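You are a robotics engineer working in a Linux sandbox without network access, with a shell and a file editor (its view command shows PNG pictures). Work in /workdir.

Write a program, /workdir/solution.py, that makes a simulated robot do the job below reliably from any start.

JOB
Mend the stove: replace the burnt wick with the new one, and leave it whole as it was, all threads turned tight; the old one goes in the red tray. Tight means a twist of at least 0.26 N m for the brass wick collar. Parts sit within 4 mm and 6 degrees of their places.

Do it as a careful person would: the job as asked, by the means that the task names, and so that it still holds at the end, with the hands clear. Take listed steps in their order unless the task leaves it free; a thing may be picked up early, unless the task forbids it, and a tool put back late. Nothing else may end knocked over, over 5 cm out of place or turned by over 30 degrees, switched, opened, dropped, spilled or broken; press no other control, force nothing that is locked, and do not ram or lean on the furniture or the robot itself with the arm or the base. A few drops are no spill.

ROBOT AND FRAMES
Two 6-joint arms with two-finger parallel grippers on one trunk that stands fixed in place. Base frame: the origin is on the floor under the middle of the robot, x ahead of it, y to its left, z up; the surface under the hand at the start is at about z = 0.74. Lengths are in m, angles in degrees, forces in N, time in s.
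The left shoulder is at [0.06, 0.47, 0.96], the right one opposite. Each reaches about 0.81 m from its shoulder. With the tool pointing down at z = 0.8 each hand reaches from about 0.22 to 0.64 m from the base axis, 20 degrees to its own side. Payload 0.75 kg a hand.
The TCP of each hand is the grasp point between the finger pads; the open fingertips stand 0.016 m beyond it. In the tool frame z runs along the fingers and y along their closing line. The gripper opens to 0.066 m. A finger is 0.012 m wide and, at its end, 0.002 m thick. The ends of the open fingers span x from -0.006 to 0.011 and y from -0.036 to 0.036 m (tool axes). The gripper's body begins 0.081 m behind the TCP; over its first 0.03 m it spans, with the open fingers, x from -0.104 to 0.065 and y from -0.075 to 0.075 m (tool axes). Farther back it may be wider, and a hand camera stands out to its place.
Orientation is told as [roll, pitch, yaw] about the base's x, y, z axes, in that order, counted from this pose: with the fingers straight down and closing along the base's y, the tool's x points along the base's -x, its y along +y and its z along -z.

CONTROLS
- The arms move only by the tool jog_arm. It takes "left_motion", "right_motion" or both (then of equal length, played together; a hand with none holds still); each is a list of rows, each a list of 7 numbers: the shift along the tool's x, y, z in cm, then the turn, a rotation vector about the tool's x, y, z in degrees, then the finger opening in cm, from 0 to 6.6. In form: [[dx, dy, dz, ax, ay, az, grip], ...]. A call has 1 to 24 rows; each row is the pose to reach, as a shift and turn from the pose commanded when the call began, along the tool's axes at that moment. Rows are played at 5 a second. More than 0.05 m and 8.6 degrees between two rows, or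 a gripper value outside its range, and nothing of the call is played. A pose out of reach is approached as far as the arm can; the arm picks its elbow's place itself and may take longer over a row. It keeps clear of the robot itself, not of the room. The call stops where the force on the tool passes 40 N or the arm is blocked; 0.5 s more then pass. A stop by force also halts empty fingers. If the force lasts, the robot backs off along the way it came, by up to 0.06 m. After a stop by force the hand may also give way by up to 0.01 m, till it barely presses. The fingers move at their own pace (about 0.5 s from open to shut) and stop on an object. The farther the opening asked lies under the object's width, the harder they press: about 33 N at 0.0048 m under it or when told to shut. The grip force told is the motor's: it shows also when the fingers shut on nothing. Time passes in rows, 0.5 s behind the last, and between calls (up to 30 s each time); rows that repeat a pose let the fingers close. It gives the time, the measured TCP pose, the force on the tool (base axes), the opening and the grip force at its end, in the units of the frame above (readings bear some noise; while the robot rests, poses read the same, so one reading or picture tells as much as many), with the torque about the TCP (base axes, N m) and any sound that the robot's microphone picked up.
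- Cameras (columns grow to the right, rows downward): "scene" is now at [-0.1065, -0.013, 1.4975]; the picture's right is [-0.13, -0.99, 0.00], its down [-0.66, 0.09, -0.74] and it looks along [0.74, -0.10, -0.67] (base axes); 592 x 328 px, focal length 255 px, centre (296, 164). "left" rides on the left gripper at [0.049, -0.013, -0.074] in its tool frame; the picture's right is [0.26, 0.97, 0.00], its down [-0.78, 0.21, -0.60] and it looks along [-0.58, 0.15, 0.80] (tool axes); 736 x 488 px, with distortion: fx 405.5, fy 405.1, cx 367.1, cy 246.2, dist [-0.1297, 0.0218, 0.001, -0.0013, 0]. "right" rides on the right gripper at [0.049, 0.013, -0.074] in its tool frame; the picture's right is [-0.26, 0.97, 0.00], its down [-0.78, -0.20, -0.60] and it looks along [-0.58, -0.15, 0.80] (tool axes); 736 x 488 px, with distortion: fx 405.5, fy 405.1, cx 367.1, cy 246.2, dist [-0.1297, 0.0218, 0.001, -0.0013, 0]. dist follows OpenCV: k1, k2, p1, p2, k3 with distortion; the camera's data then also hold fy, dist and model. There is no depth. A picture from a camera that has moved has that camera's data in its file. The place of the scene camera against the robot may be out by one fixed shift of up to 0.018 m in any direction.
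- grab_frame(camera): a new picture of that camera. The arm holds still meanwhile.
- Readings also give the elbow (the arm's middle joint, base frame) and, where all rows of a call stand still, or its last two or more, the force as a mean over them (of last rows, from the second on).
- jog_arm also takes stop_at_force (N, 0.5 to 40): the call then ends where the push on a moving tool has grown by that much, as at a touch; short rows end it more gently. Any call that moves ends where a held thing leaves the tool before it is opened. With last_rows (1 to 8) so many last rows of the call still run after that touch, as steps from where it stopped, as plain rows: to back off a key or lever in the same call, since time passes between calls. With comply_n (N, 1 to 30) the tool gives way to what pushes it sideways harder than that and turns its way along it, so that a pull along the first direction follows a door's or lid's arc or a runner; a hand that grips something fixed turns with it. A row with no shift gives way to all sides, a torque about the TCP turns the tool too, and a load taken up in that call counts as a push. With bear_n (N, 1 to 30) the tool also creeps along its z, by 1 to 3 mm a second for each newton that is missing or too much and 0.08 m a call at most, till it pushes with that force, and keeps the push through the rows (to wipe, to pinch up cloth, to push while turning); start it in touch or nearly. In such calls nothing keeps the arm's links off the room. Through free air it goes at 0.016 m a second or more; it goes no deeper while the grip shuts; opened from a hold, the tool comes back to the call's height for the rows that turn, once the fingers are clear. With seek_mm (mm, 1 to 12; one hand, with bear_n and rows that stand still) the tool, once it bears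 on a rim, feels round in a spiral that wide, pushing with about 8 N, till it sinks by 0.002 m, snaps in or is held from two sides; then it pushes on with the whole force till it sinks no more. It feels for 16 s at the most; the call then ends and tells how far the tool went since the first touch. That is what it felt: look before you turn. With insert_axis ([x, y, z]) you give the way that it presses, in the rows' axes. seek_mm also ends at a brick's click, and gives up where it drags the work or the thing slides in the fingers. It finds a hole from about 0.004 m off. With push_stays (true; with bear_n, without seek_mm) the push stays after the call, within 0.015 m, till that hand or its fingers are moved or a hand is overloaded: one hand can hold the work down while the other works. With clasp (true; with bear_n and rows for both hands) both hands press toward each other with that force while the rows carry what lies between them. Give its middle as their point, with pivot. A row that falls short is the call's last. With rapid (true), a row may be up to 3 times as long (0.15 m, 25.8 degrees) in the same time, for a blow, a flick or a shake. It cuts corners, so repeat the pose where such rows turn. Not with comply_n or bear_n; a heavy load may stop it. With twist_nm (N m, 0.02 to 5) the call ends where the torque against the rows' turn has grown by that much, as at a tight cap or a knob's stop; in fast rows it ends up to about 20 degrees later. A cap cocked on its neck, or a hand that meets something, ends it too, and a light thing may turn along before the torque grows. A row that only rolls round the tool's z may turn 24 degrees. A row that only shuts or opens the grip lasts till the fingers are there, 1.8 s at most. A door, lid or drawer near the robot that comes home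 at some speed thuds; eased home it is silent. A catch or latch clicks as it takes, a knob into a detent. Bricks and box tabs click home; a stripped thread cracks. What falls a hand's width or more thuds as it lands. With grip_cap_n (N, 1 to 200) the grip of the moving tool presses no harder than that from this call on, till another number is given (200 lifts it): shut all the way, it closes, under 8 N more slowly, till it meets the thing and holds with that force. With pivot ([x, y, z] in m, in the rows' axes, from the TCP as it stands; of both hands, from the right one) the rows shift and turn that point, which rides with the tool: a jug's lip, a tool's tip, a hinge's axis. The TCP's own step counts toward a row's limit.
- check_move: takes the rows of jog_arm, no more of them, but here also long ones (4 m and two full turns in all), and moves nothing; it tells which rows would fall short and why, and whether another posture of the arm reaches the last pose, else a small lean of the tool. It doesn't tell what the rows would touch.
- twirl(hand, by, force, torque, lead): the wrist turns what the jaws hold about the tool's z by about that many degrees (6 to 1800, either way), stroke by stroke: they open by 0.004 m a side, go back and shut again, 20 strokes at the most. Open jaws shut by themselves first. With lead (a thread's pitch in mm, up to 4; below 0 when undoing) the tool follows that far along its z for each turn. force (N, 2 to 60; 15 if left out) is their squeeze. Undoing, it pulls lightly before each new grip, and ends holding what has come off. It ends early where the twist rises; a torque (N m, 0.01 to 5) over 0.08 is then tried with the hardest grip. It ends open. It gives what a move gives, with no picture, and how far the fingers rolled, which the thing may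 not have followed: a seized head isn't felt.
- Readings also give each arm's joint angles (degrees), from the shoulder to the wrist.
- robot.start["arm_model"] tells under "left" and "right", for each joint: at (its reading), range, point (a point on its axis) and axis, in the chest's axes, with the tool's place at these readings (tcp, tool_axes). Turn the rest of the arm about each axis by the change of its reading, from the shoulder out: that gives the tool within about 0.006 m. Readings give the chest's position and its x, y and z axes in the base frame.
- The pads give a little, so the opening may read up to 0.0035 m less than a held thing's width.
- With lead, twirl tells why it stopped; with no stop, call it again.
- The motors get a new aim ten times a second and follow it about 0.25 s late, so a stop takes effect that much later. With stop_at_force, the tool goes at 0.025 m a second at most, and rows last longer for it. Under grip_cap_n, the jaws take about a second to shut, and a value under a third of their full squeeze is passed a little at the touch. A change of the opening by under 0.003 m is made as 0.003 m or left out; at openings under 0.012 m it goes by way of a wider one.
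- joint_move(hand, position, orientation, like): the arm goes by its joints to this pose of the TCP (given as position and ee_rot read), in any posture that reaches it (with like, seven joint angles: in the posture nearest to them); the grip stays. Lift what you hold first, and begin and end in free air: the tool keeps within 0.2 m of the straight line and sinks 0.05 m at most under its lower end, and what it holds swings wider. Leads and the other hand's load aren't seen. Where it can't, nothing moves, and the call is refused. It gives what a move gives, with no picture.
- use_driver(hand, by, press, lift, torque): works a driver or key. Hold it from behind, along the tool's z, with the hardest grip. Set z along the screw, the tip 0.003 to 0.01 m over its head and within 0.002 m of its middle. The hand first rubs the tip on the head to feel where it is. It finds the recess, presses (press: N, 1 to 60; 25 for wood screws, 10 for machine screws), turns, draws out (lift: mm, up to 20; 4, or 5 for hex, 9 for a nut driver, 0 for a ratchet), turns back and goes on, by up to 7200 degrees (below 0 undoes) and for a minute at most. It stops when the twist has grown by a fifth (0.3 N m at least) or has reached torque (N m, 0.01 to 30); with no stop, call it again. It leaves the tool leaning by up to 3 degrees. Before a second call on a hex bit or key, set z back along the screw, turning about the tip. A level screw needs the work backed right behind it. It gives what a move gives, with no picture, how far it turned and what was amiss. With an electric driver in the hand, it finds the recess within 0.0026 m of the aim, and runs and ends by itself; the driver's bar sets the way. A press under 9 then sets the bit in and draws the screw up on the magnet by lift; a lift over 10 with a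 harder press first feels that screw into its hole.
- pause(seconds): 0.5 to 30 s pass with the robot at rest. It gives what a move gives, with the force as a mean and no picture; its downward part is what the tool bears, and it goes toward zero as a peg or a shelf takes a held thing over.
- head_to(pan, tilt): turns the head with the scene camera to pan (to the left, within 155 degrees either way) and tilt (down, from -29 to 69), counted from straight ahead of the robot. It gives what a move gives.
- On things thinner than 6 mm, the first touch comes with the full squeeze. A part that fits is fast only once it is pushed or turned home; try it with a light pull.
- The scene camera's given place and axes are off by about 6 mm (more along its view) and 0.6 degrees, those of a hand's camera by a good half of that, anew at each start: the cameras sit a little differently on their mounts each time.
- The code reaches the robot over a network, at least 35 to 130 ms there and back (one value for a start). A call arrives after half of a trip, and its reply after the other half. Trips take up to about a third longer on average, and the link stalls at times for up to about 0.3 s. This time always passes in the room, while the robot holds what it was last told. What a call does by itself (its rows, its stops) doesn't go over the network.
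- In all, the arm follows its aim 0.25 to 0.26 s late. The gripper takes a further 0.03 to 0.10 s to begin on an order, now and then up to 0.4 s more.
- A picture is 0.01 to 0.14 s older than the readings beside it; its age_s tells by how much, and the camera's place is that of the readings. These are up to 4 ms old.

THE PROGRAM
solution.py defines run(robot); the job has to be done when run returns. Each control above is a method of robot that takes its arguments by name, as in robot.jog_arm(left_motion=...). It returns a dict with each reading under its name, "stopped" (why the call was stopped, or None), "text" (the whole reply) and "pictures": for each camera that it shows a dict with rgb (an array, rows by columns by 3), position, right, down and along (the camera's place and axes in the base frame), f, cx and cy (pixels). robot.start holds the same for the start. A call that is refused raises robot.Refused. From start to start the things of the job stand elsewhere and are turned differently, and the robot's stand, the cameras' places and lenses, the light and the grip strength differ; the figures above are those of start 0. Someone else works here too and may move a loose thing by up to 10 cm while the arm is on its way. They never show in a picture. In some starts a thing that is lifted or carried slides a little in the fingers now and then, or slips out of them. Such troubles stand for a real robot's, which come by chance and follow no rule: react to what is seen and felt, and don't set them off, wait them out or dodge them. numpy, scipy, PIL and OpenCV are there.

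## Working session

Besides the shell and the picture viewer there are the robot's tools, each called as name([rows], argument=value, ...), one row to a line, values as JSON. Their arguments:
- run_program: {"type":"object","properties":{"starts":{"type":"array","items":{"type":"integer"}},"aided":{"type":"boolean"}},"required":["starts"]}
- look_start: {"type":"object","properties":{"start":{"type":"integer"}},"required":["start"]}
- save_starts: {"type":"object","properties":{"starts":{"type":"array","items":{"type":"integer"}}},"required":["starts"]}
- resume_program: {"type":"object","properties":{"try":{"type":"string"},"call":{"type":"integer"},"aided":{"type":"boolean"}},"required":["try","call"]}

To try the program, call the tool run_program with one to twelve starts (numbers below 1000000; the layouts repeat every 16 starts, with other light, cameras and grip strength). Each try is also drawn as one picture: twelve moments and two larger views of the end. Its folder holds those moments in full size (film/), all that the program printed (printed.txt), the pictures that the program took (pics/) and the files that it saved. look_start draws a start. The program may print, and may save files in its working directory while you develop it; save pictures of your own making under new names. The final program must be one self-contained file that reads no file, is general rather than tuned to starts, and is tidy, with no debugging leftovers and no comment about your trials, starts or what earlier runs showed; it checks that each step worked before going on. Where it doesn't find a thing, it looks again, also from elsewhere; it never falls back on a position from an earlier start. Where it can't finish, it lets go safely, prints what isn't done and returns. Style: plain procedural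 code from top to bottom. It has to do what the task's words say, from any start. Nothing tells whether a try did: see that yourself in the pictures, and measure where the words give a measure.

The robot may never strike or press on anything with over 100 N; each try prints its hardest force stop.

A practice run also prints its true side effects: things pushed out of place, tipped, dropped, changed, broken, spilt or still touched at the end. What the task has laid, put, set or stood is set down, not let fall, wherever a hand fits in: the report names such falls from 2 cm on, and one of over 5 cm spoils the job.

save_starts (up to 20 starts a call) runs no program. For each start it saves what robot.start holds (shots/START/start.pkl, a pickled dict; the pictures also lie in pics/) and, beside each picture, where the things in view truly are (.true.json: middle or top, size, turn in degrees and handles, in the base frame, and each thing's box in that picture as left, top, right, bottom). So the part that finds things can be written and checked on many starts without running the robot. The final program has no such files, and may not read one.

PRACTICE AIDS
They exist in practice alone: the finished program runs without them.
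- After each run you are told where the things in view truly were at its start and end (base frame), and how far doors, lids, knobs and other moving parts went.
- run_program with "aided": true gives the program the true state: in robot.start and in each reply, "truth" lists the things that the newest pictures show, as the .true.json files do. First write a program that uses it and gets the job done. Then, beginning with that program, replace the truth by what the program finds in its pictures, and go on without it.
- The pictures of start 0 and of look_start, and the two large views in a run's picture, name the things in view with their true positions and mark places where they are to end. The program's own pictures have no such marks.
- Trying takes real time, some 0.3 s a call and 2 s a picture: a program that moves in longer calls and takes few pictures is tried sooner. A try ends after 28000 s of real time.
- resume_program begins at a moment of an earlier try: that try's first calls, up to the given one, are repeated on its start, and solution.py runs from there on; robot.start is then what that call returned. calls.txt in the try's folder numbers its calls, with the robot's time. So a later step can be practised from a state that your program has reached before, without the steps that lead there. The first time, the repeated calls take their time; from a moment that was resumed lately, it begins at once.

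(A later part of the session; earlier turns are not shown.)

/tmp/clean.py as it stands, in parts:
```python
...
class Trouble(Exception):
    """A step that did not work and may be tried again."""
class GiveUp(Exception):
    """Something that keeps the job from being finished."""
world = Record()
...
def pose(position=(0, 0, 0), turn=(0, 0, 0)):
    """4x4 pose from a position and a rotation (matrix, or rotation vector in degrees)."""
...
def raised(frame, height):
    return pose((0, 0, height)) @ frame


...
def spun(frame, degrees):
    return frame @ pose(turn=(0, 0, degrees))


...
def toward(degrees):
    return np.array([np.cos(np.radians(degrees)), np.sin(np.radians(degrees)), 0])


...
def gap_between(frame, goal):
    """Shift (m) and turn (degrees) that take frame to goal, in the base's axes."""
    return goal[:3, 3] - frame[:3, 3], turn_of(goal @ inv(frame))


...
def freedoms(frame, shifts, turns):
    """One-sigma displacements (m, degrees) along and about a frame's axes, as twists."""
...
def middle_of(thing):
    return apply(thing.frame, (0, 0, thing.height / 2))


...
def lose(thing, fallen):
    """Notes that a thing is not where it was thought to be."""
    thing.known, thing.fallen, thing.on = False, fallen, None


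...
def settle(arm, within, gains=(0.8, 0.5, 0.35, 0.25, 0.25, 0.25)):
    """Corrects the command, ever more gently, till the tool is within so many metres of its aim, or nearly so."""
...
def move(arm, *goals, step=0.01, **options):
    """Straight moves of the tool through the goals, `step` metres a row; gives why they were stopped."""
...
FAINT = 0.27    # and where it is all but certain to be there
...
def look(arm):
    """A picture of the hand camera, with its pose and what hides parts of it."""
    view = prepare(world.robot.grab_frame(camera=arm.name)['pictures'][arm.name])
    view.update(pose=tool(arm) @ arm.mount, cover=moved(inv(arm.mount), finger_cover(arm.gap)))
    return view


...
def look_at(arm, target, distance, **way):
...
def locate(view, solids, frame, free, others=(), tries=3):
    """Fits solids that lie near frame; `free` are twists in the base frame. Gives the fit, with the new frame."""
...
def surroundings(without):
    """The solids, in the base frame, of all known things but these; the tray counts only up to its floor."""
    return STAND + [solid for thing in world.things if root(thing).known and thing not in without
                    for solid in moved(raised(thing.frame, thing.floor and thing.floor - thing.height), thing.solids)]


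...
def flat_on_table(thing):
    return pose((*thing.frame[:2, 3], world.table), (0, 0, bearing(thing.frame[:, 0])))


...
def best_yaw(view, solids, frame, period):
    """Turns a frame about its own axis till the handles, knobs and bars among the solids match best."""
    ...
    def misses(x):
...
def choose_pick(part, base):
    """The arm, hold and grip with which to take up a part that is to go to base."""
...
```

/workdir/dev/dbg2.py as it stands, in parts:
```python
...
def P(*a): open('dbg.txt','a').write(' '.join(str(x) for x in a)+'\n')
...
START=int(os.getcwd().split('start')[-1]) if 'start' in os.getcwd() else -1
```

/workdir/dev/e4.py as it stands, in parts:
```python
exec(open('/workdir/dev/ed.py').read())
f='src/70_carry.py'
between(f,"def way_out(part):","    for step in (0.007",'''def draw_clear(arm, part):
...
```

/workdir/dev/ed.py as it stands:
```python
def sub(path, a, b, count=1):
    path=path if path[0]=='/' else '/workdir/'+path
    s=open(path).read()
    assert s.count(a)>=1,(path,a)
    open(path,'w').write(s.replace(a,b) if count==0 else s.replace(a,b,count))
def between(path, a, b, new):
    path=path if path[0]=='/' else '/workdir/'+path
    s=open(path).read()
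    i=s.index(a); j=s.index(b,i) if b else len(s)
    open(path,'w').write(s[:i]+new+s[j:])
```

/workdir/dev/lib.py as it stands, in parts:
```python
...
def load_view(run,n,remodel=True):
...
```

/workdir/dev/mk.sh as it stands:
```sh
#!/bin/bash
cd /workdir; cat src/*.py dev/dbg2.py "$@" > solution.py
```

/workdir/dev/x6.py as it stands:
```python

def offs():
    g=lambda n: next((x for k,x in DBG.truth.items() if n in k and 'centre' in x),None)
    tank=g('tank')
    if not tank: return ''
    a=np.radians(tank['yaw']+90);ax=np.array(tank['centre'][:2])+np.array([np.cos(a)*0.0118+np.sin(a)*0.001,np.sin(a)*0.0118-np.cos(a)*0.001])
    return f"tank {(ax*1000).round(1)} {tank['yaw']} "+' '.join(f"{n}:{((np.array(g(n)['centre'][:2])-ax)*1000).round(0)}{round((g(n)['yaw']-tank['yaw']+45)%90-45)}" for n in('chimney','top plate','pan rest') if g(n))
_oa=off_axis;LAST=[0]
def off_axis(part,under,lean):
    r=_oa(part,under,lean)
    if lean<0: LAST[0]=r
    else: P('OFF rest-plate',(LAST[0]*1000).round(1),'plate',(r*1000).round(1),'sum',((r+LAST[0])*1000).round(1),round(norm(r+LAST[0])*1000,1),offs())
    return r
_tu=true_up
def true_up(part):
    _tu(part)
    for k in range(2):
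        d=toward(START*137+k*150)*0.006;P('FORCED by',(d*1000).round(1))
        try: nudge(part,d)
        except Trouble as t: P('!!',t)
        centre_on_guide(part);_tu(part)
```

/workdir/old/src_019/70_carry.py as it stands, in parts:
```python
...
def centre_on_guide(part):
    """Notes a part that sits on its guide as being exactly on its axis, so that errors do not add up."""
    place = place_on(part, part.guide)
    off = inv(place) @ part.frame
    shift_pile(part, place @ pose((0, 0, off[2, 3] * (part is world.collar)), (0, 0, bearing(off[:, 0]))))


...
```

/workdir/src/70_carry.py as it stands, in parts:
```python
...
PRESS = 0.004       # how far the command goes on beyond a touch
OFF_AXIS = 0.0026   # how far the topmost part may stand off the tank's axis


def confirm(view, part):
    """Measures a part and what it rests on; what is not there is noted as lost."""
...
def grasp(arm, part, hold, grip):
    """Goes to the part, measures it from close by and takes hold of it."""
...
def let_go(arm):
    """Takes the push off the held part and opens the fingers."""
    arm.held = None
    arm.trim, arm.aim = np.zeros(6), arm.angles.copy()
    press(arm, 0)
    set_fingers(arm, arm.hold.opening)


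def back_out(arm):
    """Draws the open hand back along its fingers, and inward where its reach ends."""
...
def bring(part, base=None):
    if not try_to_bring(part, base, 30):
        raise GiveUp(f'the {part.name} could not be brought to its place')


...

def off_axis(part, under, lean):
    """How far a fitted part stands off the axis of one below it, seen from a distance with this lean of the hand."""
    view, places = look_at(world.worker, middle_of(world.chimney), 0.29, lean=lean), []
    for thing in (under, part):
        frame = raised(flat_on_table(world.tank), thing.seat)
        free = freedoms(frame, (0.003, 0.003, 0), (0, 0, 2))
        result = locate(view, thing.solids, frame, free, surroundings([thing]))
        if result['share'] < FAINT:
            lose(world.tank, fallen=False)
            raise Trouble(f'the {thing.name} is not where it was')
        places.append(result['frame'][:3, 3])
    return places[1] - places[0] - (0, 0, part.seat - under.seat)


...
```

```bash
cd /workdir && for s in 14 16 15 30 22 29; do echo == $s; sed -n '/^true_up/,$p' runs/038_start$s/dbg.txt | grep -E "OFF|FORCED|!!|END|set_down|nudge" | cut -c1-200; done
```

```text
== 14
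OFF rest-plate [ 0.9 -0.1  0. ] plate [ 1.2  0.2 -0. ] sum [ 2.1  0.1 -0. ] 2.1 tank [547.7 299.2] -94.0 chimney:[ 0. -1.]2 top plate:[ 0. -0.]0 pan rest:[ 0. -1.]-1
FORCED by [-2.8  5.3  0. ]
nudge(pan rest,.) [call 430 t 892 real 1252]
OFF rest-plate [-0.1  1.5  0. ] plate [-2.   1.4  0. ] sum [-2.2  2.9  0. ] 3.6 tank [547.7 299.2] -94.0 chimney:[-2.  1.]1 top plate:[-3.  1.]0 pan rest:[-3.  3.]0
  nudge(pan rest,.) [call 451 t 930 real 1321]
OFF rest-plate [ 1.3 -0.5 -0. ] plate [-0.9  1.   0. ] sum [0.4 0.4 0. ] 0.6 tank [547.7 299.2] -94.0 chimney:[-2.  1.]1 top plate:[-2.  1.]0 pan rest:[-1. -0.]1
FORCED by [-0.2 -6.   0. ]
nudge(pan rest,.) [call 468 t 960 real 1381]
OFF rest-plate [-0.2 -1.9  0. ] plate [ 0.8 -2.9 -0. ] sum [ 0.6 -4.8 -0. ] 4.8 tank [547.7 298.2] -94.0 chimney:[-1. -1.]2 top plate:[ 0. -2.]1 pan rest:[ 0. -4.]3
  nudge(pan rest,.) [call 489 t 998 real 1456]
    set_down(left,top plate,.) [call 516 t 1050 real 1540]
OFF rest-plate [-0.6 -1.4  0. ] plate [-1.6 -2.8  0. ] sum [-2.2 -4.2  0. ] 4.8 tank [547.7 298.2] -94.0 chimney:[-2. -0.]2 top plate:[-2. -2.]1 pan rest:[-3. -3.]5
  nudge(pan rest,.) [call 532 t 1081 real 1604]
OFF rest-plate [0.9 1.4 0. ] plate [-1.4 -1.8  0. ] sum [-0.4 -0.4  0. ] 0.6 tank [547.7 298.2] -94.0 chimney:[-2. -0.]2 top plate:[-2. -1.]1 pan rest:[-2.  1.]6
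END calls 556 t 1126.3 real 1688 cpu 76
== 16
OFF rest-plate [-0.6  1.2  0. ] plate [-1.1  1.5  0. ] sum [-1.7  2.7  0. ] 3.2 tank [548.8 152.6] -92.0 chimney:[-1.  0.]3 top plate:[-2.  1.]4 pan rest:[-2.  2.]1
  nudge(pan rest,.) [call 472 t 948 real 1402]
OFF rest-plate [ 1.5 -0.1  0. ] plate [0.1 1.  0. ] sum [1.6 0.8 0. ] 1.8 tank [548.8 152.6] -92.0 chimney:[-1.  0.]3 top plate:[0. 0.]4 pan rest:[1. 0.]2
FORCED by [5.1 3.2 0. ]
nudge(pan rest,.) [call 492 t 983 real 1458]
OFF rest-plate [ 1.9  0.5 -0. ] plate [2.6 0.8 0. ] sum [ 4.5  1.2 -0. ] 4.6 tank [548.8 152.6] -92.0 chimney:[1. 0.]3 top plate:[2. 0.]3 pan rest:[4. 1.]1
  nudge(pan rest,.) [call 516 t 1024 real 1540]
    set_down(left,top plate,.) [call 543 t 1074 real 1619]
OFF rest-plate [1.5 1.  0. ] plate [ 2.7 -0.2 -0. ] sum [ 4.1  0.8 -0. ] 4.2 tank [548.8 152.6] -92.0 chimney:[1. 0.]3 top plate:[ 2. -1.]4 pan rest:[3. 0.]0
  nudge(pan rest,.) [call 563 t 1112 real 1699]
OFF rest-plate [-1.2  0.4  0. ] plate [1.8 0.6 0. ] sum [0.6 1.  0. ] 1.2 tank [548.8 152.6] -92.0 chimney:[1. 0.]3 top plate:[1. 0.]4 pan rest:[0. 0.]0
FORCED by [-6.  -0.2  0. ]
nudge(pan rest,.) [call 588 t 1156 real 1788]
OFF rest-plate [-1.1  1.   0. ] plate [-2.2  1.3  0. ] sum [-3.2  2.2  0. ] 3.9 tank [548.8 152.6] -92.0 chimney:[-2.  0.]3 top plate:[-3.  1.]4 pan rest:[-4.  2.]0
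  nudge(pan rest,.) [call 609 t 1192 real 1919]
OFF rest-plate [ 1.7 -0.4  0. ] plate [-1.1  1.  -0. ] sum [0.7 0.6 0. ] 0.9 tank [548.8 152.6] -92.0 chimney:[-2.  0.]3 top plate:[-2.  0.]4 pan rest:[0. 0.]1
END calls 630 t 1230.4 real 2001 cpu 84
== 15
OFF rest-plate [1.6 0.5 0. ] plate [1.5 0.4 0. ] sum [3.1 0.9 0. ] 3.2 tank [595.7 248. ] -95.0 chimney:[ 0. -1.]1 top plate:[1. 0.]1 pan rest:[2. 1.]0
  nudge(pan rest,.) [call 467 t 951 real 1361]
OFF rest-plate [-0.4 -0.6  0. ] plate [0.9 0.9 0. ] sum [0.5 0.4 0. ] 0.6 tank [595.7 248. ] -95.0 chimney:[ 0. -1.]1 top plate:[0. 0.]1 pan rest:[0. 0.]0
FORCED by [-1.6 -5.8  0. ]
nudge(pan rest,.) [call 486 t 984 real 1434]
OFF rest-plate [-0.6 -1.3  0. ] plate [-0.6 -2.8  0. ] sum [-1.2 -4.1  0. ] 4.3 tank [595.7 248. ] -95.0 chimney:[-1. -2.]1 top plate:[-1. -3.]2 pan rest:[-2. -5.]0
  nudge(pan rest,.) [call 510 t 1027 real 1517]
      !! move(left,.,.,{'step': 0.007}) the pan rest slipped out of the fingers
    set_down(left,top plate,.) [call 548 t 1124 real 1682]
OFF rest-plate [ 1.1 -0.8  0. ] plate [ 1.7 -1.5  0. ] sum [ 2.8 -2.3  0. ] 3.6 tank [595.7 248. ] -95.0 chimney:[ 0. -2.]0 top plate:[ 1. -2.]1 pan rest:[ 2. -3.]-1
  nudge(pan rest,.) [call 569 t 1164 real 1752]
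OFF rest-plate [0.1 0.8 0. ] plate [ 0.6 -1.   0. ] sum [ 0.7 -0.2  0. ] 0.7 tank [595.7 248. ] -95.0 chimney:[ 0. -2.]0 top plate:[ 0. -2.]1 pan rest:[ 0. -1.]-1
FORCED by [4.2 4.2 0. ]
nudge(pan rest,.) [call 591 t 1202 real 1865]
OFF rest-plate [ 0.6  1.4 -0. ] plate [2.  0.9 0. ] sum [ 2.6  2.3 -0. ] 3.4 tank [595.7 248. ] -95.0 chimney:[ 1. -1.]0 top plate:[2. 0.]0 pan rest:[2. 2.]-1
  nudge(pan rest,.) [call 616 t 1247 real 2001]
OFF rest-plate [ 0.1 -0.9  0. ] plate [-0.2  0.4 -0. ] sum [-0.1 -0.5 -0. ] 0.6 tank [595.7 248. ] -95.0 chimney:[ 0. -1.]0 top plate:[-1.  0.]0 pan rest:[-1. -1.]0
END calls 642 t 1294.9 real 2104 cpu 120
== 30
OFF rest-plate [ 0.2  0.  -0. ] plate [-0.   1.6  0. ] sum [ 0.1  1.6 -0. ] 1.6 tank [547.7 298.2] -94.0 chimney:[0. 2.]2 top plate:[0. 2.]2 pan rest:[0. 2.]2
FORCED by [-5.2  3.   0. ]
nudge(pan rest,.) [call 413 t 864 real 1248]
OFF rest-plate [-1.2  0.2  0. ] plate [-1.6  0.7  0. ] sum [-2.8  0.8  0. ] 3.0 tank [547.7 298.2] -94.0 chimney:[-2.  1.]1 top plate:[-2.  1.]2 pan rest:[-4.  1.]2
  nudge(pan rest,.) [call 436 t 905 real 1333]
OFF rest-plate [ 1.4 -0.5  0. ] plate [-2.2  0.7 -0. ] sum [-0.8  0.2 -0. ] 0.9 tank [547.7 298.2] -94.0 chimney:[-2.  1.]1 top plate:[-2.  1.]2 pan rest:[-1. -0.]3
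FORCED by [ 3.  -5.2  0. ]
nudge(pan rest,.) [call 451 t 932 real 1392]
OFF rest-plate [ 0.8 -1.3 -0. ] plate [ 1.7 -2.4  0. ] sum [ 2.5 -3.7 -0. ] 4.5 tank [547.7 298.2] -94.0 chimney:[ 1. -1.]1 top plate:[ 2. -2.]1 pan rest:[ 2. -3.]4
  nudge(pan rest,.) [call 473 t 971 real 1463]
OFF rest-plate [-1.   1.1  0. ] plate [-0.3 -1.3  0. ] sum [-1.2 -0.2  0. ] 1.3 tank [547.7 298.2] -94.0 chimney:[ 1. -1.]1 top plate:[ 0. -1.]1 pan rest:[-1. -0.]5
END calls 493 t 1008.8 real 1521 cpu 68
== 22
OFF rest-plate [ 1.2 -1.1 -0. ] plate [0.2 2.2 0. ] sum [ 1.4  1.1 -0. ] 1.8 tank [544.7 198. ] -95.0 chimney:[-1.  1.]1 top plate:[0. 2.]1 pan rest:[1. 1.]1
FORCED by [-4.2  4.3  0. ]
nudge(pan rest,.) [call 459 t 920 real 1387]
OFF rest-plate [-0.6  1.3  0. ] plate [-1.7  2.5 -0. ] sum [-2.3  3.7 -0. ] 4.4 tank [544.7 198. ] -95.0 chimney:[-2.  1.]0 top plate:[-2.  2.]1 pan rest:[-3.  3.]1
  nudge(pan rest,.) [call 482 t 960 real 1473]
OFF rest-plate [ 1.7 -0.6  0. ] plate [-0.3  1.8  0. ] sum [1.4 1.2 0. ] 1.9 tank [544.7 198. ] -95.0 chimney:[-2.  1.]0 top plate:[-1.  1.]1 pan rest:[1. 1.]1
FORCED by [ 1.5 -5.8  0. ]
nudge(pan rest,.) [call 504 t 999 real 1536]
OFF rest-plate [ 1.4 -0.9  0. ] plate [ 2.  -1.4  0. ] sum [ 3.4 -2.3  0. ] 4.1 tank [544.7 198. ] -95.0 chimney:[ 1. -1.]1 top plate:[ 2. -2.]2 pan rest:[ 3. -3.]2
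  nudge(pan rest,.) [call 524 t 1035 real 1637]
OFF rest-plate [-1.   0.3  0. ] plate [ 0.9 -0.7 -0. ] sum [-0.1 -0.4 -0. ] 0.4 tank [544.7 198. ] -95.0 chimney:[ 1. -1.]1 top plate:[ 1. -1.]2 pan rest:[ 0. -1.]2
END calls 541 t 1066.7 real 1689 cpu 76
== 29
OFF rest-plate [ 0.6 -1.  -0. ] plate [-0.6 -1.1  0. ] sum [-0.1 -2.2  0. ] 2.2 tank [550.8 250.6] -92.0 chimney:[-1. -2.]0 top plate:[-1. -2.]-2 pan rest:[-1. -2.]0
FORCED by [5.8 1.3 0. ]
nudge(pan rest,.) [call 435 t 891 real 1321]
OFF rest-plate [ 1.9 -0.4  0. ] plate [ 2.5 -1.3  0. ] sum [ 4.4 -1.7  0. ] 4.7 tank [550.8 250.6] -92.0 chimney:[ 1. -1.]0 top plate:[ 2. -1.]-2 pan rest:[ 4. -2.]0
  nudge(pan rest,.) [call 455 t 926 real 1413]
OFF rest-plate [-1.2  0.9  0. ] plate [ 1.5 -0.6  0. ] sum [0.2 0.3 0. ] 0.4 tank [550.8 250.6] -92.0 chimney:[ 1. -1.]0 top plate:[ 1. -1.]-2 pan rest:[0. 0.]1
FORCED by [-5.7  1.8  0. ]
nudge(pan rest,.) [call 473 t 957 real 1465]
OFF rest-plate [-1.7  0.6  0. ] plate [-2.1  1.6  0. ] sum [-3.8  2.1  0. ] 4.4 tank [550.8 250.6] -92.0 chimney:[-2.  0.]1 top plate:[-3.  1.]-1 pan rest:[-5.  2.]2
  nudge(pan rest,.) [call 491 t 988 real 1523]
OFF rest-plate [ 1.7 -0.7  0. ] plate [-2.1  1.   0. ] sum [-0.4  0.3  0. ] 0.5 tank [550.8 250.6] -92.0 chimney:[-2.  0.]1 top plate:[-2.  1.]0 pan rest:[-1.  0.]2
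END calls 513 t 1028.4 real 1594 cpu 77
```

```bash
cd /workdir && export OMP_NUM_THREADS=1 OPENBLAS_NUM_THREADS=1 && grep -n "def gap_between" -A5 src/*.py && grep -n "def spun" -A4 src/*.py && python - <<'E'
import sys;sys.path.insert(0,'dev')
from ed import *
between('src/70_carry.py','def off_axis(',None,'''def misfit(part, under, lean):
    """How a fitted part is shifted and turned against one below it, seen from a distance with the hand leaning so."""
    view, frames = look_at(world.worker, middle_of(world.chimney), 0.29, lean=lean), []
    for thing in (under, part):
        frame = raised(flat_on_table(world.tank), thing.seat)
        frame = best_yaw(view, thing.solids, frame, 20) if thing is world.tank else frame
        free = freedoms(frame, (0.003, 0.003, 0), (0, 0, 3 if thing.period else 0))
        result = locate(view, thing.solids, frame, free, surroundings([thing]))
        if result['share'] < FAINT:
            lose(world.tank, fallen=False)
            raise Trouble(f'the {thing.name} is not where it was')
        frames.append(raised(result['frame'], -thing.seat))
    return np.array(gap_between(*frames))


def nudge(part, shift, turn):
    """Shifts and turns a fitted part without lifting it; it takes along what it rests on, once its play is used up."""
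    arm, hold, grip = choose_pick(part, part.guide)
    grasp(arm, part, hold, grip)
    move(arm, pose(shift) @ spun(part.frame, turn) @ arm.grip)
    settle(arm, 0.0008)
    let_go(arm)
    centre_on_guide(part)
    part.misses.clear()
    back_out(arm)
    confirm(look(arm), part)


def true_up(part):
    """Sees to it that the play of the fits under the topmost part has not added up."""
    for count in range(5):
        try:
            shift, turn = misfit(part, part.guide, -5) + misfit(part.guide, world.tank, 20)
            if max(norm(shift) / 0.0026, norm(turn) / 3.5) < 1 + 0.08 * count:
                return
            nudge(part, -shift, -turn[2])
        except Trouble as trouble:
            print(f'Trying again: {trouble}.')
        bring(part, part.guide)
    raise GiveUp(f'the {part.name} could not be centred over the tank')


''')
sub('src/70_carry.py',"OFF_AXIS = 0.0026   # how far the topmost part may stand off the tank's axis\n","")
between('dev/x6.py','_oa=off_axis',None,'''_oa=misfit;LAST=[0]
def misfit(part,under,lean):
    r=_oa(part,under,lean)
    if lean<0: LAST[0]=r
    else: s=r+LAST[0];P('OFF sum',(s[0]*1000).round(1),round(norm(s[0])*1000,1),'turn',s[1].round(1),offs())
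    return r
_tu=true_up
def true_up(part):
    _tu(part)
    for k in range(2):
        d=toward(START*137+k*150)*0.005;a=(5,-7,0,7,-5)[(START+k)%5];P('FORCED by',(d*1000).round(1),a)
        try: nudge(part,d,a)
        except Trouble as t: P('!!',t)
        centre_on_guide(part);_tu(part)
''')
E
cat > dev/t82.py <<'E'
exec(open('/workdir/dev/lib.py').read())
E=[]
for run in sorted(glob.glob('/workdir/runs/'+sys.argv[1]+'_*')):
    run=run.split('/')[-1];L=open(f'/workdir/runs/{run}/dbg.txt').read().split('\n')
    for i,l in enumerate(L):
        if not l.startswith('OFF'): continue
        n=int(L[i-1].split()[1]);s=0
        for m,a,b in ((n-1,'rest','plate'),(n,'plate','tank')):
            v=load_view(run,m);look_at=lambda *a,**k:v;s=s+misfit(getattr(world,a),getattr(world,b),0)
        T=v['truth'];g=lambda n: next((x for k,x in T.items() if n in k and 'centre' in x),None)
        tank=g('tank');a=np.radians(tank['yaw']+90);ax=np.array(tank['centre'][:2])+np.array([np.cos(a)*0.0118+np.sin(a)*0.001,np.sin(a)*0.0118-np.cos(a)*0.001])
        o=np.r_[s[0][:2]*1000,s[1][2]];t=np.r_[(np.array(g('pan rest')['centre'][:2])-ax)*1000,(g('pan rest')['yaw']-tank['yaw']+45)%90-45];E.append(o-t)
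        if abs(t[2])>2 or abs(o-t).max()>1.3: print(run,n,o.round(1),t.round(1),(o-t).round(1))
print(len(E),np.mean(E,0),np.std(E,0),np.abs(E).max(0))
E
python dev/t82.py 038
```

```text
src/20_vis.py:59:def gap_between(frame, goal):
src/20_vis.py-60-    """Shift (m) and turn (degrees) that take frame to goal, in the base's axes."""
src/20_vis.py-61-    return goal[:3, 3] - frame[:3, 3], turn_of(goal @ inv(frame))
src/20_vis.py-62-
src/20_vis.py-63-
src/20_vis.py-64-# ---------------------------------------------------------------- solids
src/20_vis.py:32:def spun(frame, degrees):
src/20_vis.py-33-    return frame @ pose(turn=(0, 0, degrees))
src/20_vis.py-34-
src/20_vis.py-35-
src/20_vis.py-36-def tilt_of(frame):
038_start14 71 [ 1.9 -0.1 -0.6] [ 0.3 -1.2 -1. ] [1.6 1.1 0.4]
038_start14 83 [ 0.6 -4.7  2.8] [ 0.3 -4.2  3. ] [ 0.3 -0.6 -0.2]
038_start14 90 [-1.8 -3.6  4.9] [-2.7 -3.2  5. ] [ 0.9 -0.4 -0.1]
038_start14 94 [-0.2  0.1  6.2] [-1.7  0.8  6. ] [ 1.5 -0.7  0.2]
038_start30 79 [-0.5  0.4  2.9] [-0.7 -0.2  3. ] [ 0.2  0.6 -0.1]
038_start30 83 [ 2.6 -3.6  3.5] [ 2.3 -3.2  4. ] [ 0.3 -0.4 -0.5]
038_start30 87 [-1.1 -0.1  4. ] [-0.7 -0.2  5. ] [-0.4  0.1 -1. ]
35 [ 0.4248  0.169  -0.2395] [0.4485 0.4311 0.3463] [1.6492 1.065  0.9949]
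```

```bash
cd /workdir && cat src/*.py > /tmp/clean.py && python dev/lint.py /tmp/clean.py; awk 'length>120' /tmp/clean.py; bash dev/mk.sh dev/x6.py; python -c "import ast;ast.parse(open('/workdir/solution.py').read())"
```

```text
unused top ['run']
attrs never read set()
```

run_program(starts=[14,16,15,30,19,27], aided=true)

```text
start 14: the program ran to its end; ended at 1131 s after 564 calls; force stops 0; side effects: none; picture: runs/039_start14/film.png
truly, at the start (base frame, m): new wick middle [0.506, 0.081, 0.763], turned -32.0 degrees; stove chimney middle [0.55, 0.3, 0.85], turned -90.0 degrees; stove top plate middle [0.55, 0.3, 0.902], turned -90.0 degrees; iron pan rest middle [0.55, 0.3, 0.913], turned -90.0 degrees; stove scrap top [0.351, 0.054, 0.744], turned -48.0 degrees; paraffin stove tank middle [0.538, 0.301, 0.799], turned -90.0 degrees
truly, at the end (base frame, m): flame spreader middle [0.548, 0.301, 0.86], turned -91.0 degrees; burner cone middle [0.547, 0.301, 0.844], turned -93.0 degrees; stove chimney middle [0.548, 0.299, 0.85], turned -90.0 degrees; stove top plate middle [0.548, 0.3, 0.902], turned -88.0 degrees; iron pan rest middle [0.548, 0.299, 0.913], turned -88.0 degrees; burnt wick middle [0.351, 0.052, 0.767], turned -125.0 degrees; stove scrap top [0.352, 0.054, 0.744], turned -48.0 degrees; paraffin stove tank middle [0.537, 0.302, 0.799], turned -91.0 degrees
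The stove is mended.

start 16: the program ran to its end; ended at 1302 s after 659 calls; force stops 0; side effects: none; picture: runs/039_start16/film.png
truly, at the start (base frame, m): new wick middle [0.382, 0.047, 0.763], turned -6.0 degrees; flame spreader middle [0.55, 0.15, 0.86], turned -90.0 degrees; burner cone middle [0.55, 0.15, 0.844], turned -90.0 degrees; stove chimney middle [0.55, 0.15, 0.85], turned -90.0 degrees; stove top plate middle [0.55, 0.15, 0.902], turned -90.0 degrees; iron pan rest middle [0.55, 0.15, 0.913], turned -90.0 degrees; stove scrap top [0.544, -0.225, 0.744], turned -123.0 degrees; red tray middle [0.544, -0.225, 0.755], turned -123.0 degrees; paraffin stove tank middle [0.538, 0.151, 0.799], turned -90.0 degrees
truly, at the end (base frame, m): flame spreader middle [0.548, 0.152, 0.86], turned -97.0 degrees; burner cone middle [0.549, 0.151, 0.844], turned -92.0 degrees; stove chimney middle [0.546, 0.153, 0.85], turned -91.0 degrees; stove top plate middle [0.546, 0.152, 0.902], turned -94.0 degrees; iron pan rest middle [0.547, 0.152, 0.913], turned -92.0 degrees; burnt wick middle [0.544, -0.226, 0.767], turned -161.0 degrees; stove scrap top [0.544, -0.225, 0.744], turned -123.0 degrees; red tray middle [0.544, -0.225, 0.755], turned -123.0 degrees
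Trying again: the top plate slipped out of the fingers.
Trying again: the wick collar slipped out of the fingers.
The stove is mended.

start 15: the program ran to its end; ended at 1279 s after 649 calls; force stops 0; side effects: none; picture: runs/039_start15/film.png
truly, at the start (base frame, m): new wick middle [0.612, 0.061, 0.763], turned -50.0 degrees; flame spreader middle [0.6, 0.25, 0.86], turned -90.0 degrees; burner cone middle [0.6, 0.25, 0.844], turned -90.0 degrees; stove chimney middle [0.6, 0.25, 0.85], turned -90.0 degrees; stove top plate middle [0.6, 0.25, 0.902], turned -90.0 degrees; iron pan rest middle [0.6, 0.25, 0.913], turned -90.0 degrees; stove scrap top [0.388, 0.103, 0.744], turned 79.0 degrees; red tray middle [0.388, 0.103, 0.755], turned 79.0 degrees; paraffin stove tank middle [0.589, 0.251, 0.799], turned -90.0 degrees
truly, at the end (base frame, m): burner cone middle [0.6, 0.25, 0.844], turned -91.0 degrees; stove chimney middle [0.6, 0.25, 0.85], turned -91.0 degrees; stove top plate middle [0.601, 0.25, 0.902], turned -90.0 degrees; iron pan rest middle [0.601, 0.251, 0.913], turned -91.0 degrees; burnt wick middle [0.39, 0.102, 0.767], turned -108.0 degrees; stove scrap top [0.388, 0.102, 0.744], turned 79.0 degrees; paraffin stove tank middle [0.587, 0.252, 0.799], turned -91.0 degrees
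Trying again: the pan rest does not come up.
Trying again: the pan rest does not come up.
The stove is mended.

start 30: the program ran to its end; ended at 1187 s after 571 calls; force stops 0; side effects: none; picture: runs/039_start30/film.png
truly, at the start (base frame, m): new wick middle [0.506, 0.081, 0.763], turned -32.0 degrees; flame spreader middle [0.55, 0.3, 0.86], turned -90.0 degrees; burner cone middle [0.55, 0.3, 0.844], turned -90.0 degrees; stove chimney middle [0.55, 0.3, 0.85], turned -90.0 degrees; stove top plate middle [0.55, 0.3, 0.902], turned -90.0 degrees; iron pan rest middle [0.55, 0.3, 0.913], turned -90.0 degrees; stove scrap top [0.351, 0.054, 0.744], turned -48.0 degrees; red tray middle [0.351, 0.054, 0.755], turned -48.0 degrees
truly, at the end (base frame, m): flame spreader middle [0.545, 0.295, 0.86], turned -95.0 degrees; burner cone middle [0.544, 0.294, 0.844], turned -101.0 degrees; stove chimney middle [0.545, 0.295, 0.85], turned -93.0 degrees; stove top plate middle [0.544, 0.295, 0.902], turned -8.0 degrees; iron pan rest middle [0.545, 0.294, 0.913], turned -93.0 degrees; burnt wick middle [0.35, 0.056, 0.767], turned -128.0 degrees; stove scrap top [0.351, 0.054, 0.744], turned -48.0 degrees; paraffin stove tank middle [0.533, 0.298, 0.799], turned -96.0 degrees
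Trying again: the chimney slipped out of the fingers.
Trying again: the top plate slipped out of the fingers.
The stove is mended.

start 19: the program ran to its end; ended at 1079 s after 536 calls; force stops 0; side effects: none; picture: runs/039_start19/film.png
truly, at the start (base frame, m): new wick middle [0.313, 0.023, 0.763], turned 125.0 degrees; flame spreader middle [0.55, 0.2, 0.86], turned -90.0 degrees; burner cone middle [0.55, 0.2, 0.844], turned -90.0 degrees; stove chimney middle [0.55, 0.2, 0.85], turned -90.0 degrees; stove top plate middle [0.55, 0.2, 0.902], turned -90.0 degrees; iron pan rest middle [0.55, 0.2, 0.913], turned -90.0 degrees; stove scrap top [0.536, -0.007, 0.744], turned -55.0 degrees; red tray middle [0.536, -0.007, 0.755], turned -55.0 degrees; paraffin stove tank middle [0.539, 0.201, 0.799], turned -90.0 degrees
truly, at the end (base frame, m): flame spreader middle [0.548, 0.2, 0.86], turned -89.0 degrees; burner cone middle [0.548, 0.2, 0.844], turned -89.0 degrees; stove chimney middle [0.549, 0.202, 0.85], turned -90.0 degrees; stove top plate middle [0.548, 0.201, 0.902], turned -90.0 degrees; iron pan rest middle [0.547, 0.199, 0.913], turned -81.0 degrees; burnt wick middle [0.534, -0.012, 0.767], turned -107.0 degrees; stove scrap top [0.536, -0.007, 0.744], turned -55.0 degrees; paraffin stove tank middle [0.538, 0.201, 0.799], turned -91.0 degrees
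Trying again: the wick collar is not where it should be.
The stove is mended.

start 27: the program ran to its end; ended at 1038 s after 520 calls; force stops 0; side effects: none; picture: runs/039_start27/film.png
truly, at the start (base frame, m): new wick middle [0.413, -0.036, 0.763], turned -50.0 degrees; flame spreader middle [0.55, 0.2, 0.86], turned -90.0 degrees; burner cone middle [0.55, 0.2, 0.844], turned -90.0 degrees; stove chimney middle [0.55, 0.2, 0.85], turned -90.0 degrees; stove top plate middle [0.55, 0.2, 0.902], turned -90.0 degrees; iron pan rest middle [0.55, 0.2, 0.913], turned -90.0 degrees; stove scrap top [0.583, -0.153, 0.744], turned -79.0 degrees; paraffin stove tank middle [0.539, 0.201, 0.799], turned -90.0 degrees; red tray middle [0.583, -0.153, 0.755], turned -79.0 degrees
truly, at the end (base frame, m): flame spreader middle [0.552, 0.201, 0.86], turned -92.0 degrees; burner cone middle [0.551, 0.202, 0.844], turned -90.0 degrees; stove chimney middle [0.55, 0.201, 0.85], turned -91.0 degrees; stove top plate middle [0.551, 0.2, 0.902], turned -95.0 degrees; iron pan rest middle [0.55, 0.199, 0.913], turned -81.0 degrees; burnt wick middle [0.58, -0.153, 0.767], turned -160.0 degrees; stove scrap top [0.583, -0.152, 0.744], turned -79.0 degrees; paraffin stove tank middle [0.54, 0.202, 0.799], turned -91.0 degrees
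The stove is mended.
```

```bash
cd /workdir && for s in 14 16 15 30 19 27; do echo == $s; sed -n '/^true_up/,$p' runs/039_start$s/dbg.txt | grep -E "OFF|FORCED|!!|END|set_down|^ +nudge" | cut -c1-160; done; tac runs/039_start27/dbg.txt | sed '/FORCED/q' | tac | grep -E "observe|look|in_place|OFF|move|settle" | cut -c1-200; grep -n -B12 "does not come up" runs/039_start15/dbg.txt | cut -c1-200 | head -40
```

```text
== 14
OFF sum [ 0.2  1.2 -0. ] 1.2 turn [ 0.   0.  -1.1] tank [548.8 300.8] -91.0 chimney:[ 0. -1.]1 top plate:[0. 0.]1 pan rest:[0. 1.]-1
FORCED by [-2.3  4.4  0. ] -5
OFF sum [-2.9  3.   0. ] 4.2 turn [ 0.   0.  -0.3] tank [548.8 300.8] -91.0 chimney:[-2.  0.]1 top plate:[-3.  1.]0 pan rest:[-3.  3.]-5
  nudge(pan rest,.,0.295) [call 464 t 941 real 1596]
    set_down(left,top plate,.) [call 486 t 983 real 1658]
OFF sum [-0.9  0.4  0. ] 1.0 turn [0.  0.  0.6] tank [548.8 300.8] -91.0 chimney:[-2.  0.]1 top plate:[-2.  1.]0 pan rest:[-2.  0.]1
FORCED by [-0.2 -5.   0. ] 5
OFF sum [-0.8 -3.   0. ] 3.1 turn [ 0.  -0.   1.7] tank [548.8 300.8] -91.0 chimney:[-2. -1.]1 top plate:[-1. -2.]1 pan rest:[-2. -3.]8
  nudge(pan rest,.,-1.7196) [call 522 t 1048 real 1783]
    set_down(left,top plate,.) [call 544 t 1090 real 1857]
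OFF sum [ 0.2 -1.7  0. ] 1.7 turn [-0.  -0.   2.8] tank [548.8 300.8] -91.0 chimney:[-1. -2.]1 top plate:[-1. -1.]3 pan rest:[-1. -2.]3
END calls 564 t 1130.8 real 1925 cpu 80
== 16
OFF sum [ 3.8  0.3 -0. ] 3.8 turn [ 0.  -0.   1.9] tank [546.8 151.6] -92.0 chimney:[ 1. -1.]1 top plate:[2. 0.]-1 pan rest:[3. 0.]2
  nudge(pan rest,.,-1.897) [call 508 t 1035 real 1693]
OFF sum [0.5 0.6 0. ] 0.8 turn [ 0.  -0.  -0.1] tank [546.8 151.6] -92.0 chimney:[ 1. -1.]1 top plate:[1. 1.]-1 pan rest:[0. 0.]0
FORCED by [4.2 2.6 0. ] -7
OFF sum [4.  2.2 0. ] 4.6 turn [ 0.  -0.  -1.4] tank [547.8 151.6] -92.0 chimney:[1. 0.]1 top plate:[1. 1.]-2 pan rest:[3. 2.]-8
  nudge(pan rest,.,1.3612) [call 551 t 1110 real 1818]
    set_down(left,top plate,.) [call 577 t 1157 real 1902]
OFF sum [ 3.4 -0.8 -0. ] 3.5 turn [-0.   0.   1.9] tank [547.8 151.6] -92.0 chimney:[0. 0.]1 top plate:[1. 0.]-2 pan rest:[ 2. -1.]2
  nudge(pan rest,.,-1.891) [call 596 t 1192 real 1955]
OFF sum [-0.1  1.2  0. ] 1.2 turn [-0.   0.  -0.2] tank [547.8 151.6] -92.0 chimney:[0. 0.]1 top plate:[0. 0.]-2 pan rest:[-1.  1.]0
FORCED by [-5.  -0.2  0. ] 0
OFF sum [-3.9  1.7 -0. ] 4.2 turn [-0.   0.   0.4] tank [546.8 151.6] -92.0 chimney:[-1.  1.]1 top plate:[-3.  1.]-2 pan rest:[-4.  1.]0
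  nudge(pan rest,.,-0.3812) [call 637 t 1262 real 2067]
OFF sum [ 1.   0.1 -0. ] 1.0 turn [-0.  0.  0.] tank [546.8 151.6] -92.0 chimney:[-1.  1.]1 top plate:[-1.  0.]-2 pan rest:[0. 0.]0
END calls 659 t 1302.4 real 2117 cpu 104
== 15
OFF sum [3.  1.7 0. ] 3.5 turn [-0.  0.  1.] tank [598.8 250.8] -91.0 chimney:[ 1. -1.]0 top plate:[2. 0.]1 pan rest:[3. 1.]1
  nudge(pan rest,.,-0.9575) [call 502 t 1012 real 1649]
OFF sum [-0.2 -0.2  0. ] 0.3 turn [0. 0. 1.] tank [598.8 250.8] -91.0 chimney:[ 1. -1.]0 top plate:[1. 0.]1 pan rest:[ 0. -1.]1
FORCED by [-1.3 -4.8  0. ] 5
OFF sum [-0.3 -3.5  0. ] 3.5 turn [ 0.  -0.   0.8] tank [598.8 250.8] -91.0 chimney:[ 0. -2.]0 top plate:[ 0. -3.]2 pan rest:[-1. -4.]7
  nudge(pan rest,.,-0.8122) [call 542 t 1082 real 1778]
    set_down(left,top plate,.) [call 568 t 1130 real 1833]
OFF sum [-0.1 -1.1  0. ] 1.1 turn [ 0.  -0.  -0.2] tank [598.8 250.8] -91.0 chimney:[ 0. -2.]1 top plate:[-1. -2.]2 pan rest:[-1. -2.]0
FORCED by [3.5 3.5 0. ] -7
OFF sum [2.4 1.6 0. ] 2.8 turn [-0.   0.  -1.4] tank [598.8 250.8] -91.0 chimney:[ 0. -1.]1 top plate:[1. 0.]1 pan rest:[2. 1.]-6
  nudge(pan rest,.,1.4096) [call 608 t 1200 real 1954]
    set_down(left,top plate,.) [call 630 t 1241 real 2021]
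OFF sum [2.2 0.7 0. ] 2.3 turn [-0.   0.  -0.5] tank [598.8 250.8] -91.0 chimney:[ 1. -1.]0 top plate:[ 2. -1.]1 pan rest:[2. 0.]0
END calls 649 t 1279.3 real 2078 cpu 82
== 30
OFF sum [-0.2  0.3  0. ] 0.4 turn [-0.  -0.  -0.7] tank [544.6 295.8] -96.0 chimney:[ 0. -1.]3 top plate:[-1. -1.]-1 pan rest:[-1.  0.]0
FORCED by [-4.3  2.5  0. ] 5
OFF sum [-4.3  1.5  0. ] 4.6 turn [-0.  0.  4.] tank [544.6 295.8] -96.0 chimney:[-2.  0.]4 top plate:[-3.  1.]1 pan rest:[-5.  2.]5
  nudge(pan rest,.,-3.9904) [call 486 t 1029 real 1715]
OFF sum [ 0.2 -0.5 -0. ] 0.6 turn [-0.   0.   0.4] tank [544.6 295.8] -96.0 chimney:[-2.  0.]4 top plate:[-2.  0.]0 pan rest:[0. 0.]1
FORCED by [ 2.5 -4.3  0. ] -7
OFF sum [ 3.5 -2.9  0. ] 4.5 turn [-0.  -0.   0.2] tank [544.6 295.8] -96.0 chimney:[ 0. -1.]3 top plate:[ 2. -2.]-2 pan rest:[ 3. -3.]-5
  nudge(pan rest,.,-0.1844) [call 525 t 1100 real 1841]
    set_down(left,top plate,.) [call 551 t 1149 real 1924]
OFF sum [ 0.5 -1.7  0. ] 1.7 turn [ 0.  -0.   2.9] tank [544.6 295.8] -96.0 chimney:[ 0. -1.]3 top plate:[-1. -1.]-2 pan rest:[ 0. -2.]3
END calls 571 t 1186.6 real 1985 cpu 103
== 19
OFF sum [-1.1  2.4 -0. ] 2.6 turn [0.  0.  0.6] tank [549.8 200.8] -91.0 chimney:[0. 0.]2 top plate:[0. 1.]2 pan rest:[-1.  1.]2
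FORCED by [0.6 5.  0. ] -5
OFF sum [-1.7  4.5  0. ] 4.9 turn [-0.  -0.  -0.2] tank [549.8 200.8] -91.0 chimney:[-1.  1.]1 top plate:[-1.  2.]1 pan rest:[-2.  4.]-4
  nudge(pan rest,.,0.2224) [call 476 t 966 real 1652]
    set_down(left,top plate,.) [call 502 t 1015 real 1726]
OFF sum [-0.1  1.7 -0. ] 1.7 turn [ 0.  -0.   2.7] tank [549.8 200.8] -91.0 chimney:[-1.  1.]1 top plate:[0. 0.]1 pan rest:[-1.  1.]4
FORCED by [-3. -4.  0.] 5
OFF sum [-2.3 -1.2  0. ] 2.6 turn [-0.  -0.   2.7] tank [549.8 199.8] -91.0 chimney:[-1.  2.]1 top plate:[-2.  1.]1 pan rest:[-3. -1.]10
END calls 536 t 1079.3 real 1835 cpu 73
== 27
OFF sum [-0.8  1.4 -0. ] 1.6 turn [-0.   0.   0.7] tank [551.8 200.8] -91.0 chimney:[ 0. -1.]1 top plate:[0. 0.]-4 pan rest:[-1.  1.]1
FORCED by [-0.8  4.9  0. ] 0
OFF sum [-3.7  2.9  0. ] 4.6 turn [ 0.  -0.   0.2] tank [551.8 200.8] -91.0 chimney:[-2.  1.]0 top plate:[-2.  2.]-4 pan rest:[-4.  3.]0
  nudge(pan rest,.,-0.1717) [call 459 t 927 real 1581]
    set_down(left,top plate,.) [call 481 t 968 real 1652]
OFF sum [0.1 1.2 0. ] 1.2 turn [-0.  -0.   2.5] tank [551.8 200.8] -91.0 chimney:[-2.  1.]0 top plate:[-1.  1.]-4 pan rest:[0. 1.]2
FORCED by [-1.8 -4.7  0. ] 7
OFF sum [-1.2 -1.9  0. ] 2.3 turn [-0.   0.   2.6] tank [551.8 200.8] -91.0 chimney:[-2.  0.]0 top plate:[-1. -1.]-4 pan rest:[-2. -2.]10
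END calls 520 t 1037.7 real 1762 cpu 80
    look 90 left call 500
    observe(.,tank,.,.,.) -> True sh 0.49 n 170 moved [ 0.9 -0.4  0.1] [-0.2 -0.1  0.1] at [553.  205.1 739.6] tilt 0.2 yaw -88.9 truth d=[ 13.   3. -28.] tilt 0 yaw -91.0
    observe(.,pan rest,.,.,{'least': 0.27}) -> True sh 0.68 n 130 moved [0.4 0.1 0. ] [-0.4  0.5  0.5] at [553.  205.5 898.7] tilt 0.7 yaw -88.4 truth d=[ 1.  4. -0.] tilt 0 yaw -89.0
      move(left,.) ->  calls 1 p=[531.4 225.5 954.4] err=[-0.9 -0.5 -1.2] 0.9deg F=[3.4, -2.7, 1.0] Tz=-0.01 gap=29.7 q6=-15.3
      settle(left,0.002) ->  calls 0 p=[531.4 225.5 954.4] err=[-0.9 -0.5 -1.2] 0.9deg F=[3.4, -2.7, 1.0] Tz=-0.01 gap=29.7 q6=-15.3
      move(left,.) ->  calls 1 p=[531.7 224.6 924.2] err=[-0.4 -1.1  0.6] 0.7deg F=[1.9, -1.8, 0.2] Tz=0.02 gap=29.7 q6=-15.3
      settle(left,0.0012,{'gains': [0.8]}) ->  calls 1 p=[530.8 224.8 923.1] err=[-1.3 -0.9 -0.5] 0.3deg F=[1.7, -1.5, 1.0] Tz=0.05 gap=29.7 q6=-15.9
      settle(left,0.0012,{'gains': (0.5, 0.35, 0.25, 0.25, 0.25)}) ->  calls 1 p=[532.4 225.  922.3] err=[ 0.3 -0.7 -1.3] 0.2deg F=[5.2, -1.3, 0.2] Tz=0.0 gap=29.7 q6=-16.0
  move(left,.) ->  calls 1 p=[529.5 220.3 922.4] err=[1.3 2.9 0.1] 0.2deg F=[-0.4, 0.8, -0.8] Tz=-0.01 gap=7.6 q6=-8.4
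  settle(left,0.0008) ->  calls 5 p=[528.1 218.8 922.6] err=[-0.2  1.3  0.3] 0.3deg F=[-2.0, 1.7, 1.9] Tz=-0.01 gap=7.6 q6=-8.0
  move(left,.) ->  calls 1 p=[529.1 218.6 960.7] err=[ 0.2 -0.2 -3.6] 0.9deg F=[3.2, -1.3, 0.3] Tz=-0.02 gap=29.7 q6=-6.7
  look 91 left call 515
  observe(.,tank,.,.,.) -> True sh 0.51 n 179 moved [-1.2 -3.5 -0.1] [-0.2 -0.1  0.1] at [551.9 201.5 739.5] tilt 0.2 yaw -88.8 truth d=[ 12.  -0. -28.] tilt 0 yaw -91.0
  observe(.,pan rest,.,.,{'least': 0.27}) -> True sh 0.71 n 136 moved [0.2 0.2 0. ] [-0.7  0.4  0.4] at [551.7 202.  898.5] tilt 0.9 yaw -80.7 truth d=[ 2.  3. -0.] tilt 0 yaw -81.0
  look 92 left call 517
  look 93 left call 519
OFF sum [-1.2 -1.9  0. ] 2.3 turn [-0.   0.   2.6] tank [551.8 200.8] -91.0 chimney:[-2.  0.]0 top plate:[-1. -1.]-4 pan rest:[-2. -2.]10
674-      settle(left,0.002) ->  calls 6 p=[541.5 775.  779.1] err=[-13.5  -8.7 -15.7] 3.4deg F=[-4.4, -3.0, 0.3] Tz=-0.05 gap=30.5 q6=-1.0
675-      move(left,.) ->  calls 1 p=[544.  776.3 755. ] err=[-11.3  -6.9  -7.8] 2.5deg F=[-4.0, -2.1, 5.4] Tz=0.02 gap=30.4 q6=-1.0
676-      settle(left,0.0012,{'gains': [0.8]}) ->  calls 1 p=[544.  776.4 755. ] err=[-11.2  -6.9  -7.8] 2.7deg F=[-3.9, -2.7, 5.4] Tz=0.02 gap=30.5 q6=-1.0
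677-      settle(left,0.0012,{'gains': (0.5, 0.35, 0.25, 0.25, 0.25)}) ->  calls 5 p=[544.4 776.7 754.2] err=[-10.9  -6.6  -8.6] 2.7deg F=[-9.5, -7.3, 14.4] Tz=0.2 gap=30.4 q6=-0.9
678-    set_fingers(left,0.0,200.0) ->  calls 1 p=[542.6 784.4 754.4] err=[-12.6   1.2  -8.4] 2.0deg F=[-4.2, -0.6, 11.2] Tz=-0.02 gap=7.7 q6=-1.1
679-  lift_off(left) [call 442 t 897 real 1477]
680-    move(left,.,.,{'step': 0.007}) ->  calls 1 p=[541.  775.8 755.5] err=[-14.2  -7.4 -27.3] 3.4deg F=[-2.9, -1.7, -1.2] Tz=0.07 gap=7.7 q6=-1.2
681-    move(left,.) ->  calls 1 p=[546.  778.1 754.4] err=[-9.2 -5.2 -8.4] 2.0deg F=[-9.6, -6.2, 10.7] Tz=0.01 gap=7.7 q6=-1.2
682-    let_go(left) [call 444 t 902 real 1486]
683-      press(left,0.0) ->  calls 1 p=[542.6 776.  755.1] err=[-3.4 -2.1  0.7] 1.2deg F=[9.3, 4.8, 2.4] Tz=-0.09 gap=7.7 q6=-1.1
684-      set_fingers(left,3.0) ->  calls 1 p=[544.6 771.6 755.1] err=[-1.3 -6.5  0.7] 1.1deg F=[6.2, 2.9, 1.9] Tz=-0.1 gap=29.4 q6=-0.7
685-    move(left,.) ->  calls 1 p=[535.7 770.3 795.2] err=[-9.1 -2.7 -1.9] 0.9deg F=[-3.5, -1.6, 0.3] Tz=-0.02 gap=29.7 q6=-0.4
686:    !! lift_off(left) the pan rest does not come up
--
694-      settle(left,0.002) ->  calls 6 p=[541.3 777.  781.8] err=[-11.4  -6.2 -13.1] 2.7deg F=[0.9, 1.7, 0.1] Tz=-0.05 gap=29.7 q6=-1.2
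695-      move(left,.) ->  calls 1 p=[542.8 776.7 754.9] err=[-10.2  -5.9  -8. ] 2.5deg F=[2.4, 0.9, 5.8] Tz=0.05 gap=29.7 q6=-1.2
696-      settle(left,0.0012,{'gains': [0.8]}) ->  calls 1 p=[543.1 777.  754.6] err=[-10.   -5.6  -8.3] 2.3deg F=[-1.1, 0.3, 8.2] Tz=0.04 gap=29.5 q6=-1.2
697-      settle(left,0.0012,{'gains': (0.5, 0.35, 0.25, 0.25, 0.25)}) ->  calls 5 p=[543.5 777.4 754.6] err=[-9.6 -5.3 -8.3] 2.3deg F=[-0.3, 0.4, 11.7] Tz=0.15 gap=29.7 q6=-1.1
698-    set_fingers(left,0.0,200.0) ->  calls 1 p=[540.2 783.9 754.5] err=[-12.9   1.3  -8.4] 2.1deg F=[-0.6, 3.0, 10.8] Tz=0.06 gap=7.7 q6=-1.2
699-  lift_off(left) [call 464 t 937 real 1532]
700-    move(left,.,.,{'step': 0.007}) ->  calls 1 p=[539.1 774.8 755.4] err=[-14.   -7.8 -27.5] 3.5deg F=[-0.2, 0.9, -1.8] Tz=0.02 gap=7.7 q6=-1.2
701-    move(left,.) ->  calls 1 p=[543.5 777.1 754.3] err=[-9.6 -5.6 -8.6] 2.0deg F=[-5.1, -2.8, 13.8] Tz=-0.02 gap=7.7 q6=-1.3
702-    let_go(left) [call 466 t 942 real 1540]
703-      press(left,0.0) ->  calls 1 p=[541.1 775.1 754.7] err=[-2.4 -1.9  0.4] 1.1deg F=[9.1, 5.8, 2.6] Tz=-0.12 gap=7.7 q6=-1.2
704-      set_fingers(left,3.0) ->  calls 1 p=[544.2 769.7 755.1] err=[ 0.7 -7.4  0.8] 1.1deg F=[7.3, 2.5, 2.7] Tz=-0.13 gap=29.3 q6=-0.8
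705-    move(left,.) ->  calls 1 p=[532.4 767.5 787.6] err=[-11.7  -3.7  -9.5] 1.2deg F=[0.1, 0.2, -1.3] Tz=0.0 gap=29.7 q6=-0.4
706:    !! lift_off(left) the pan rest does not come up
```

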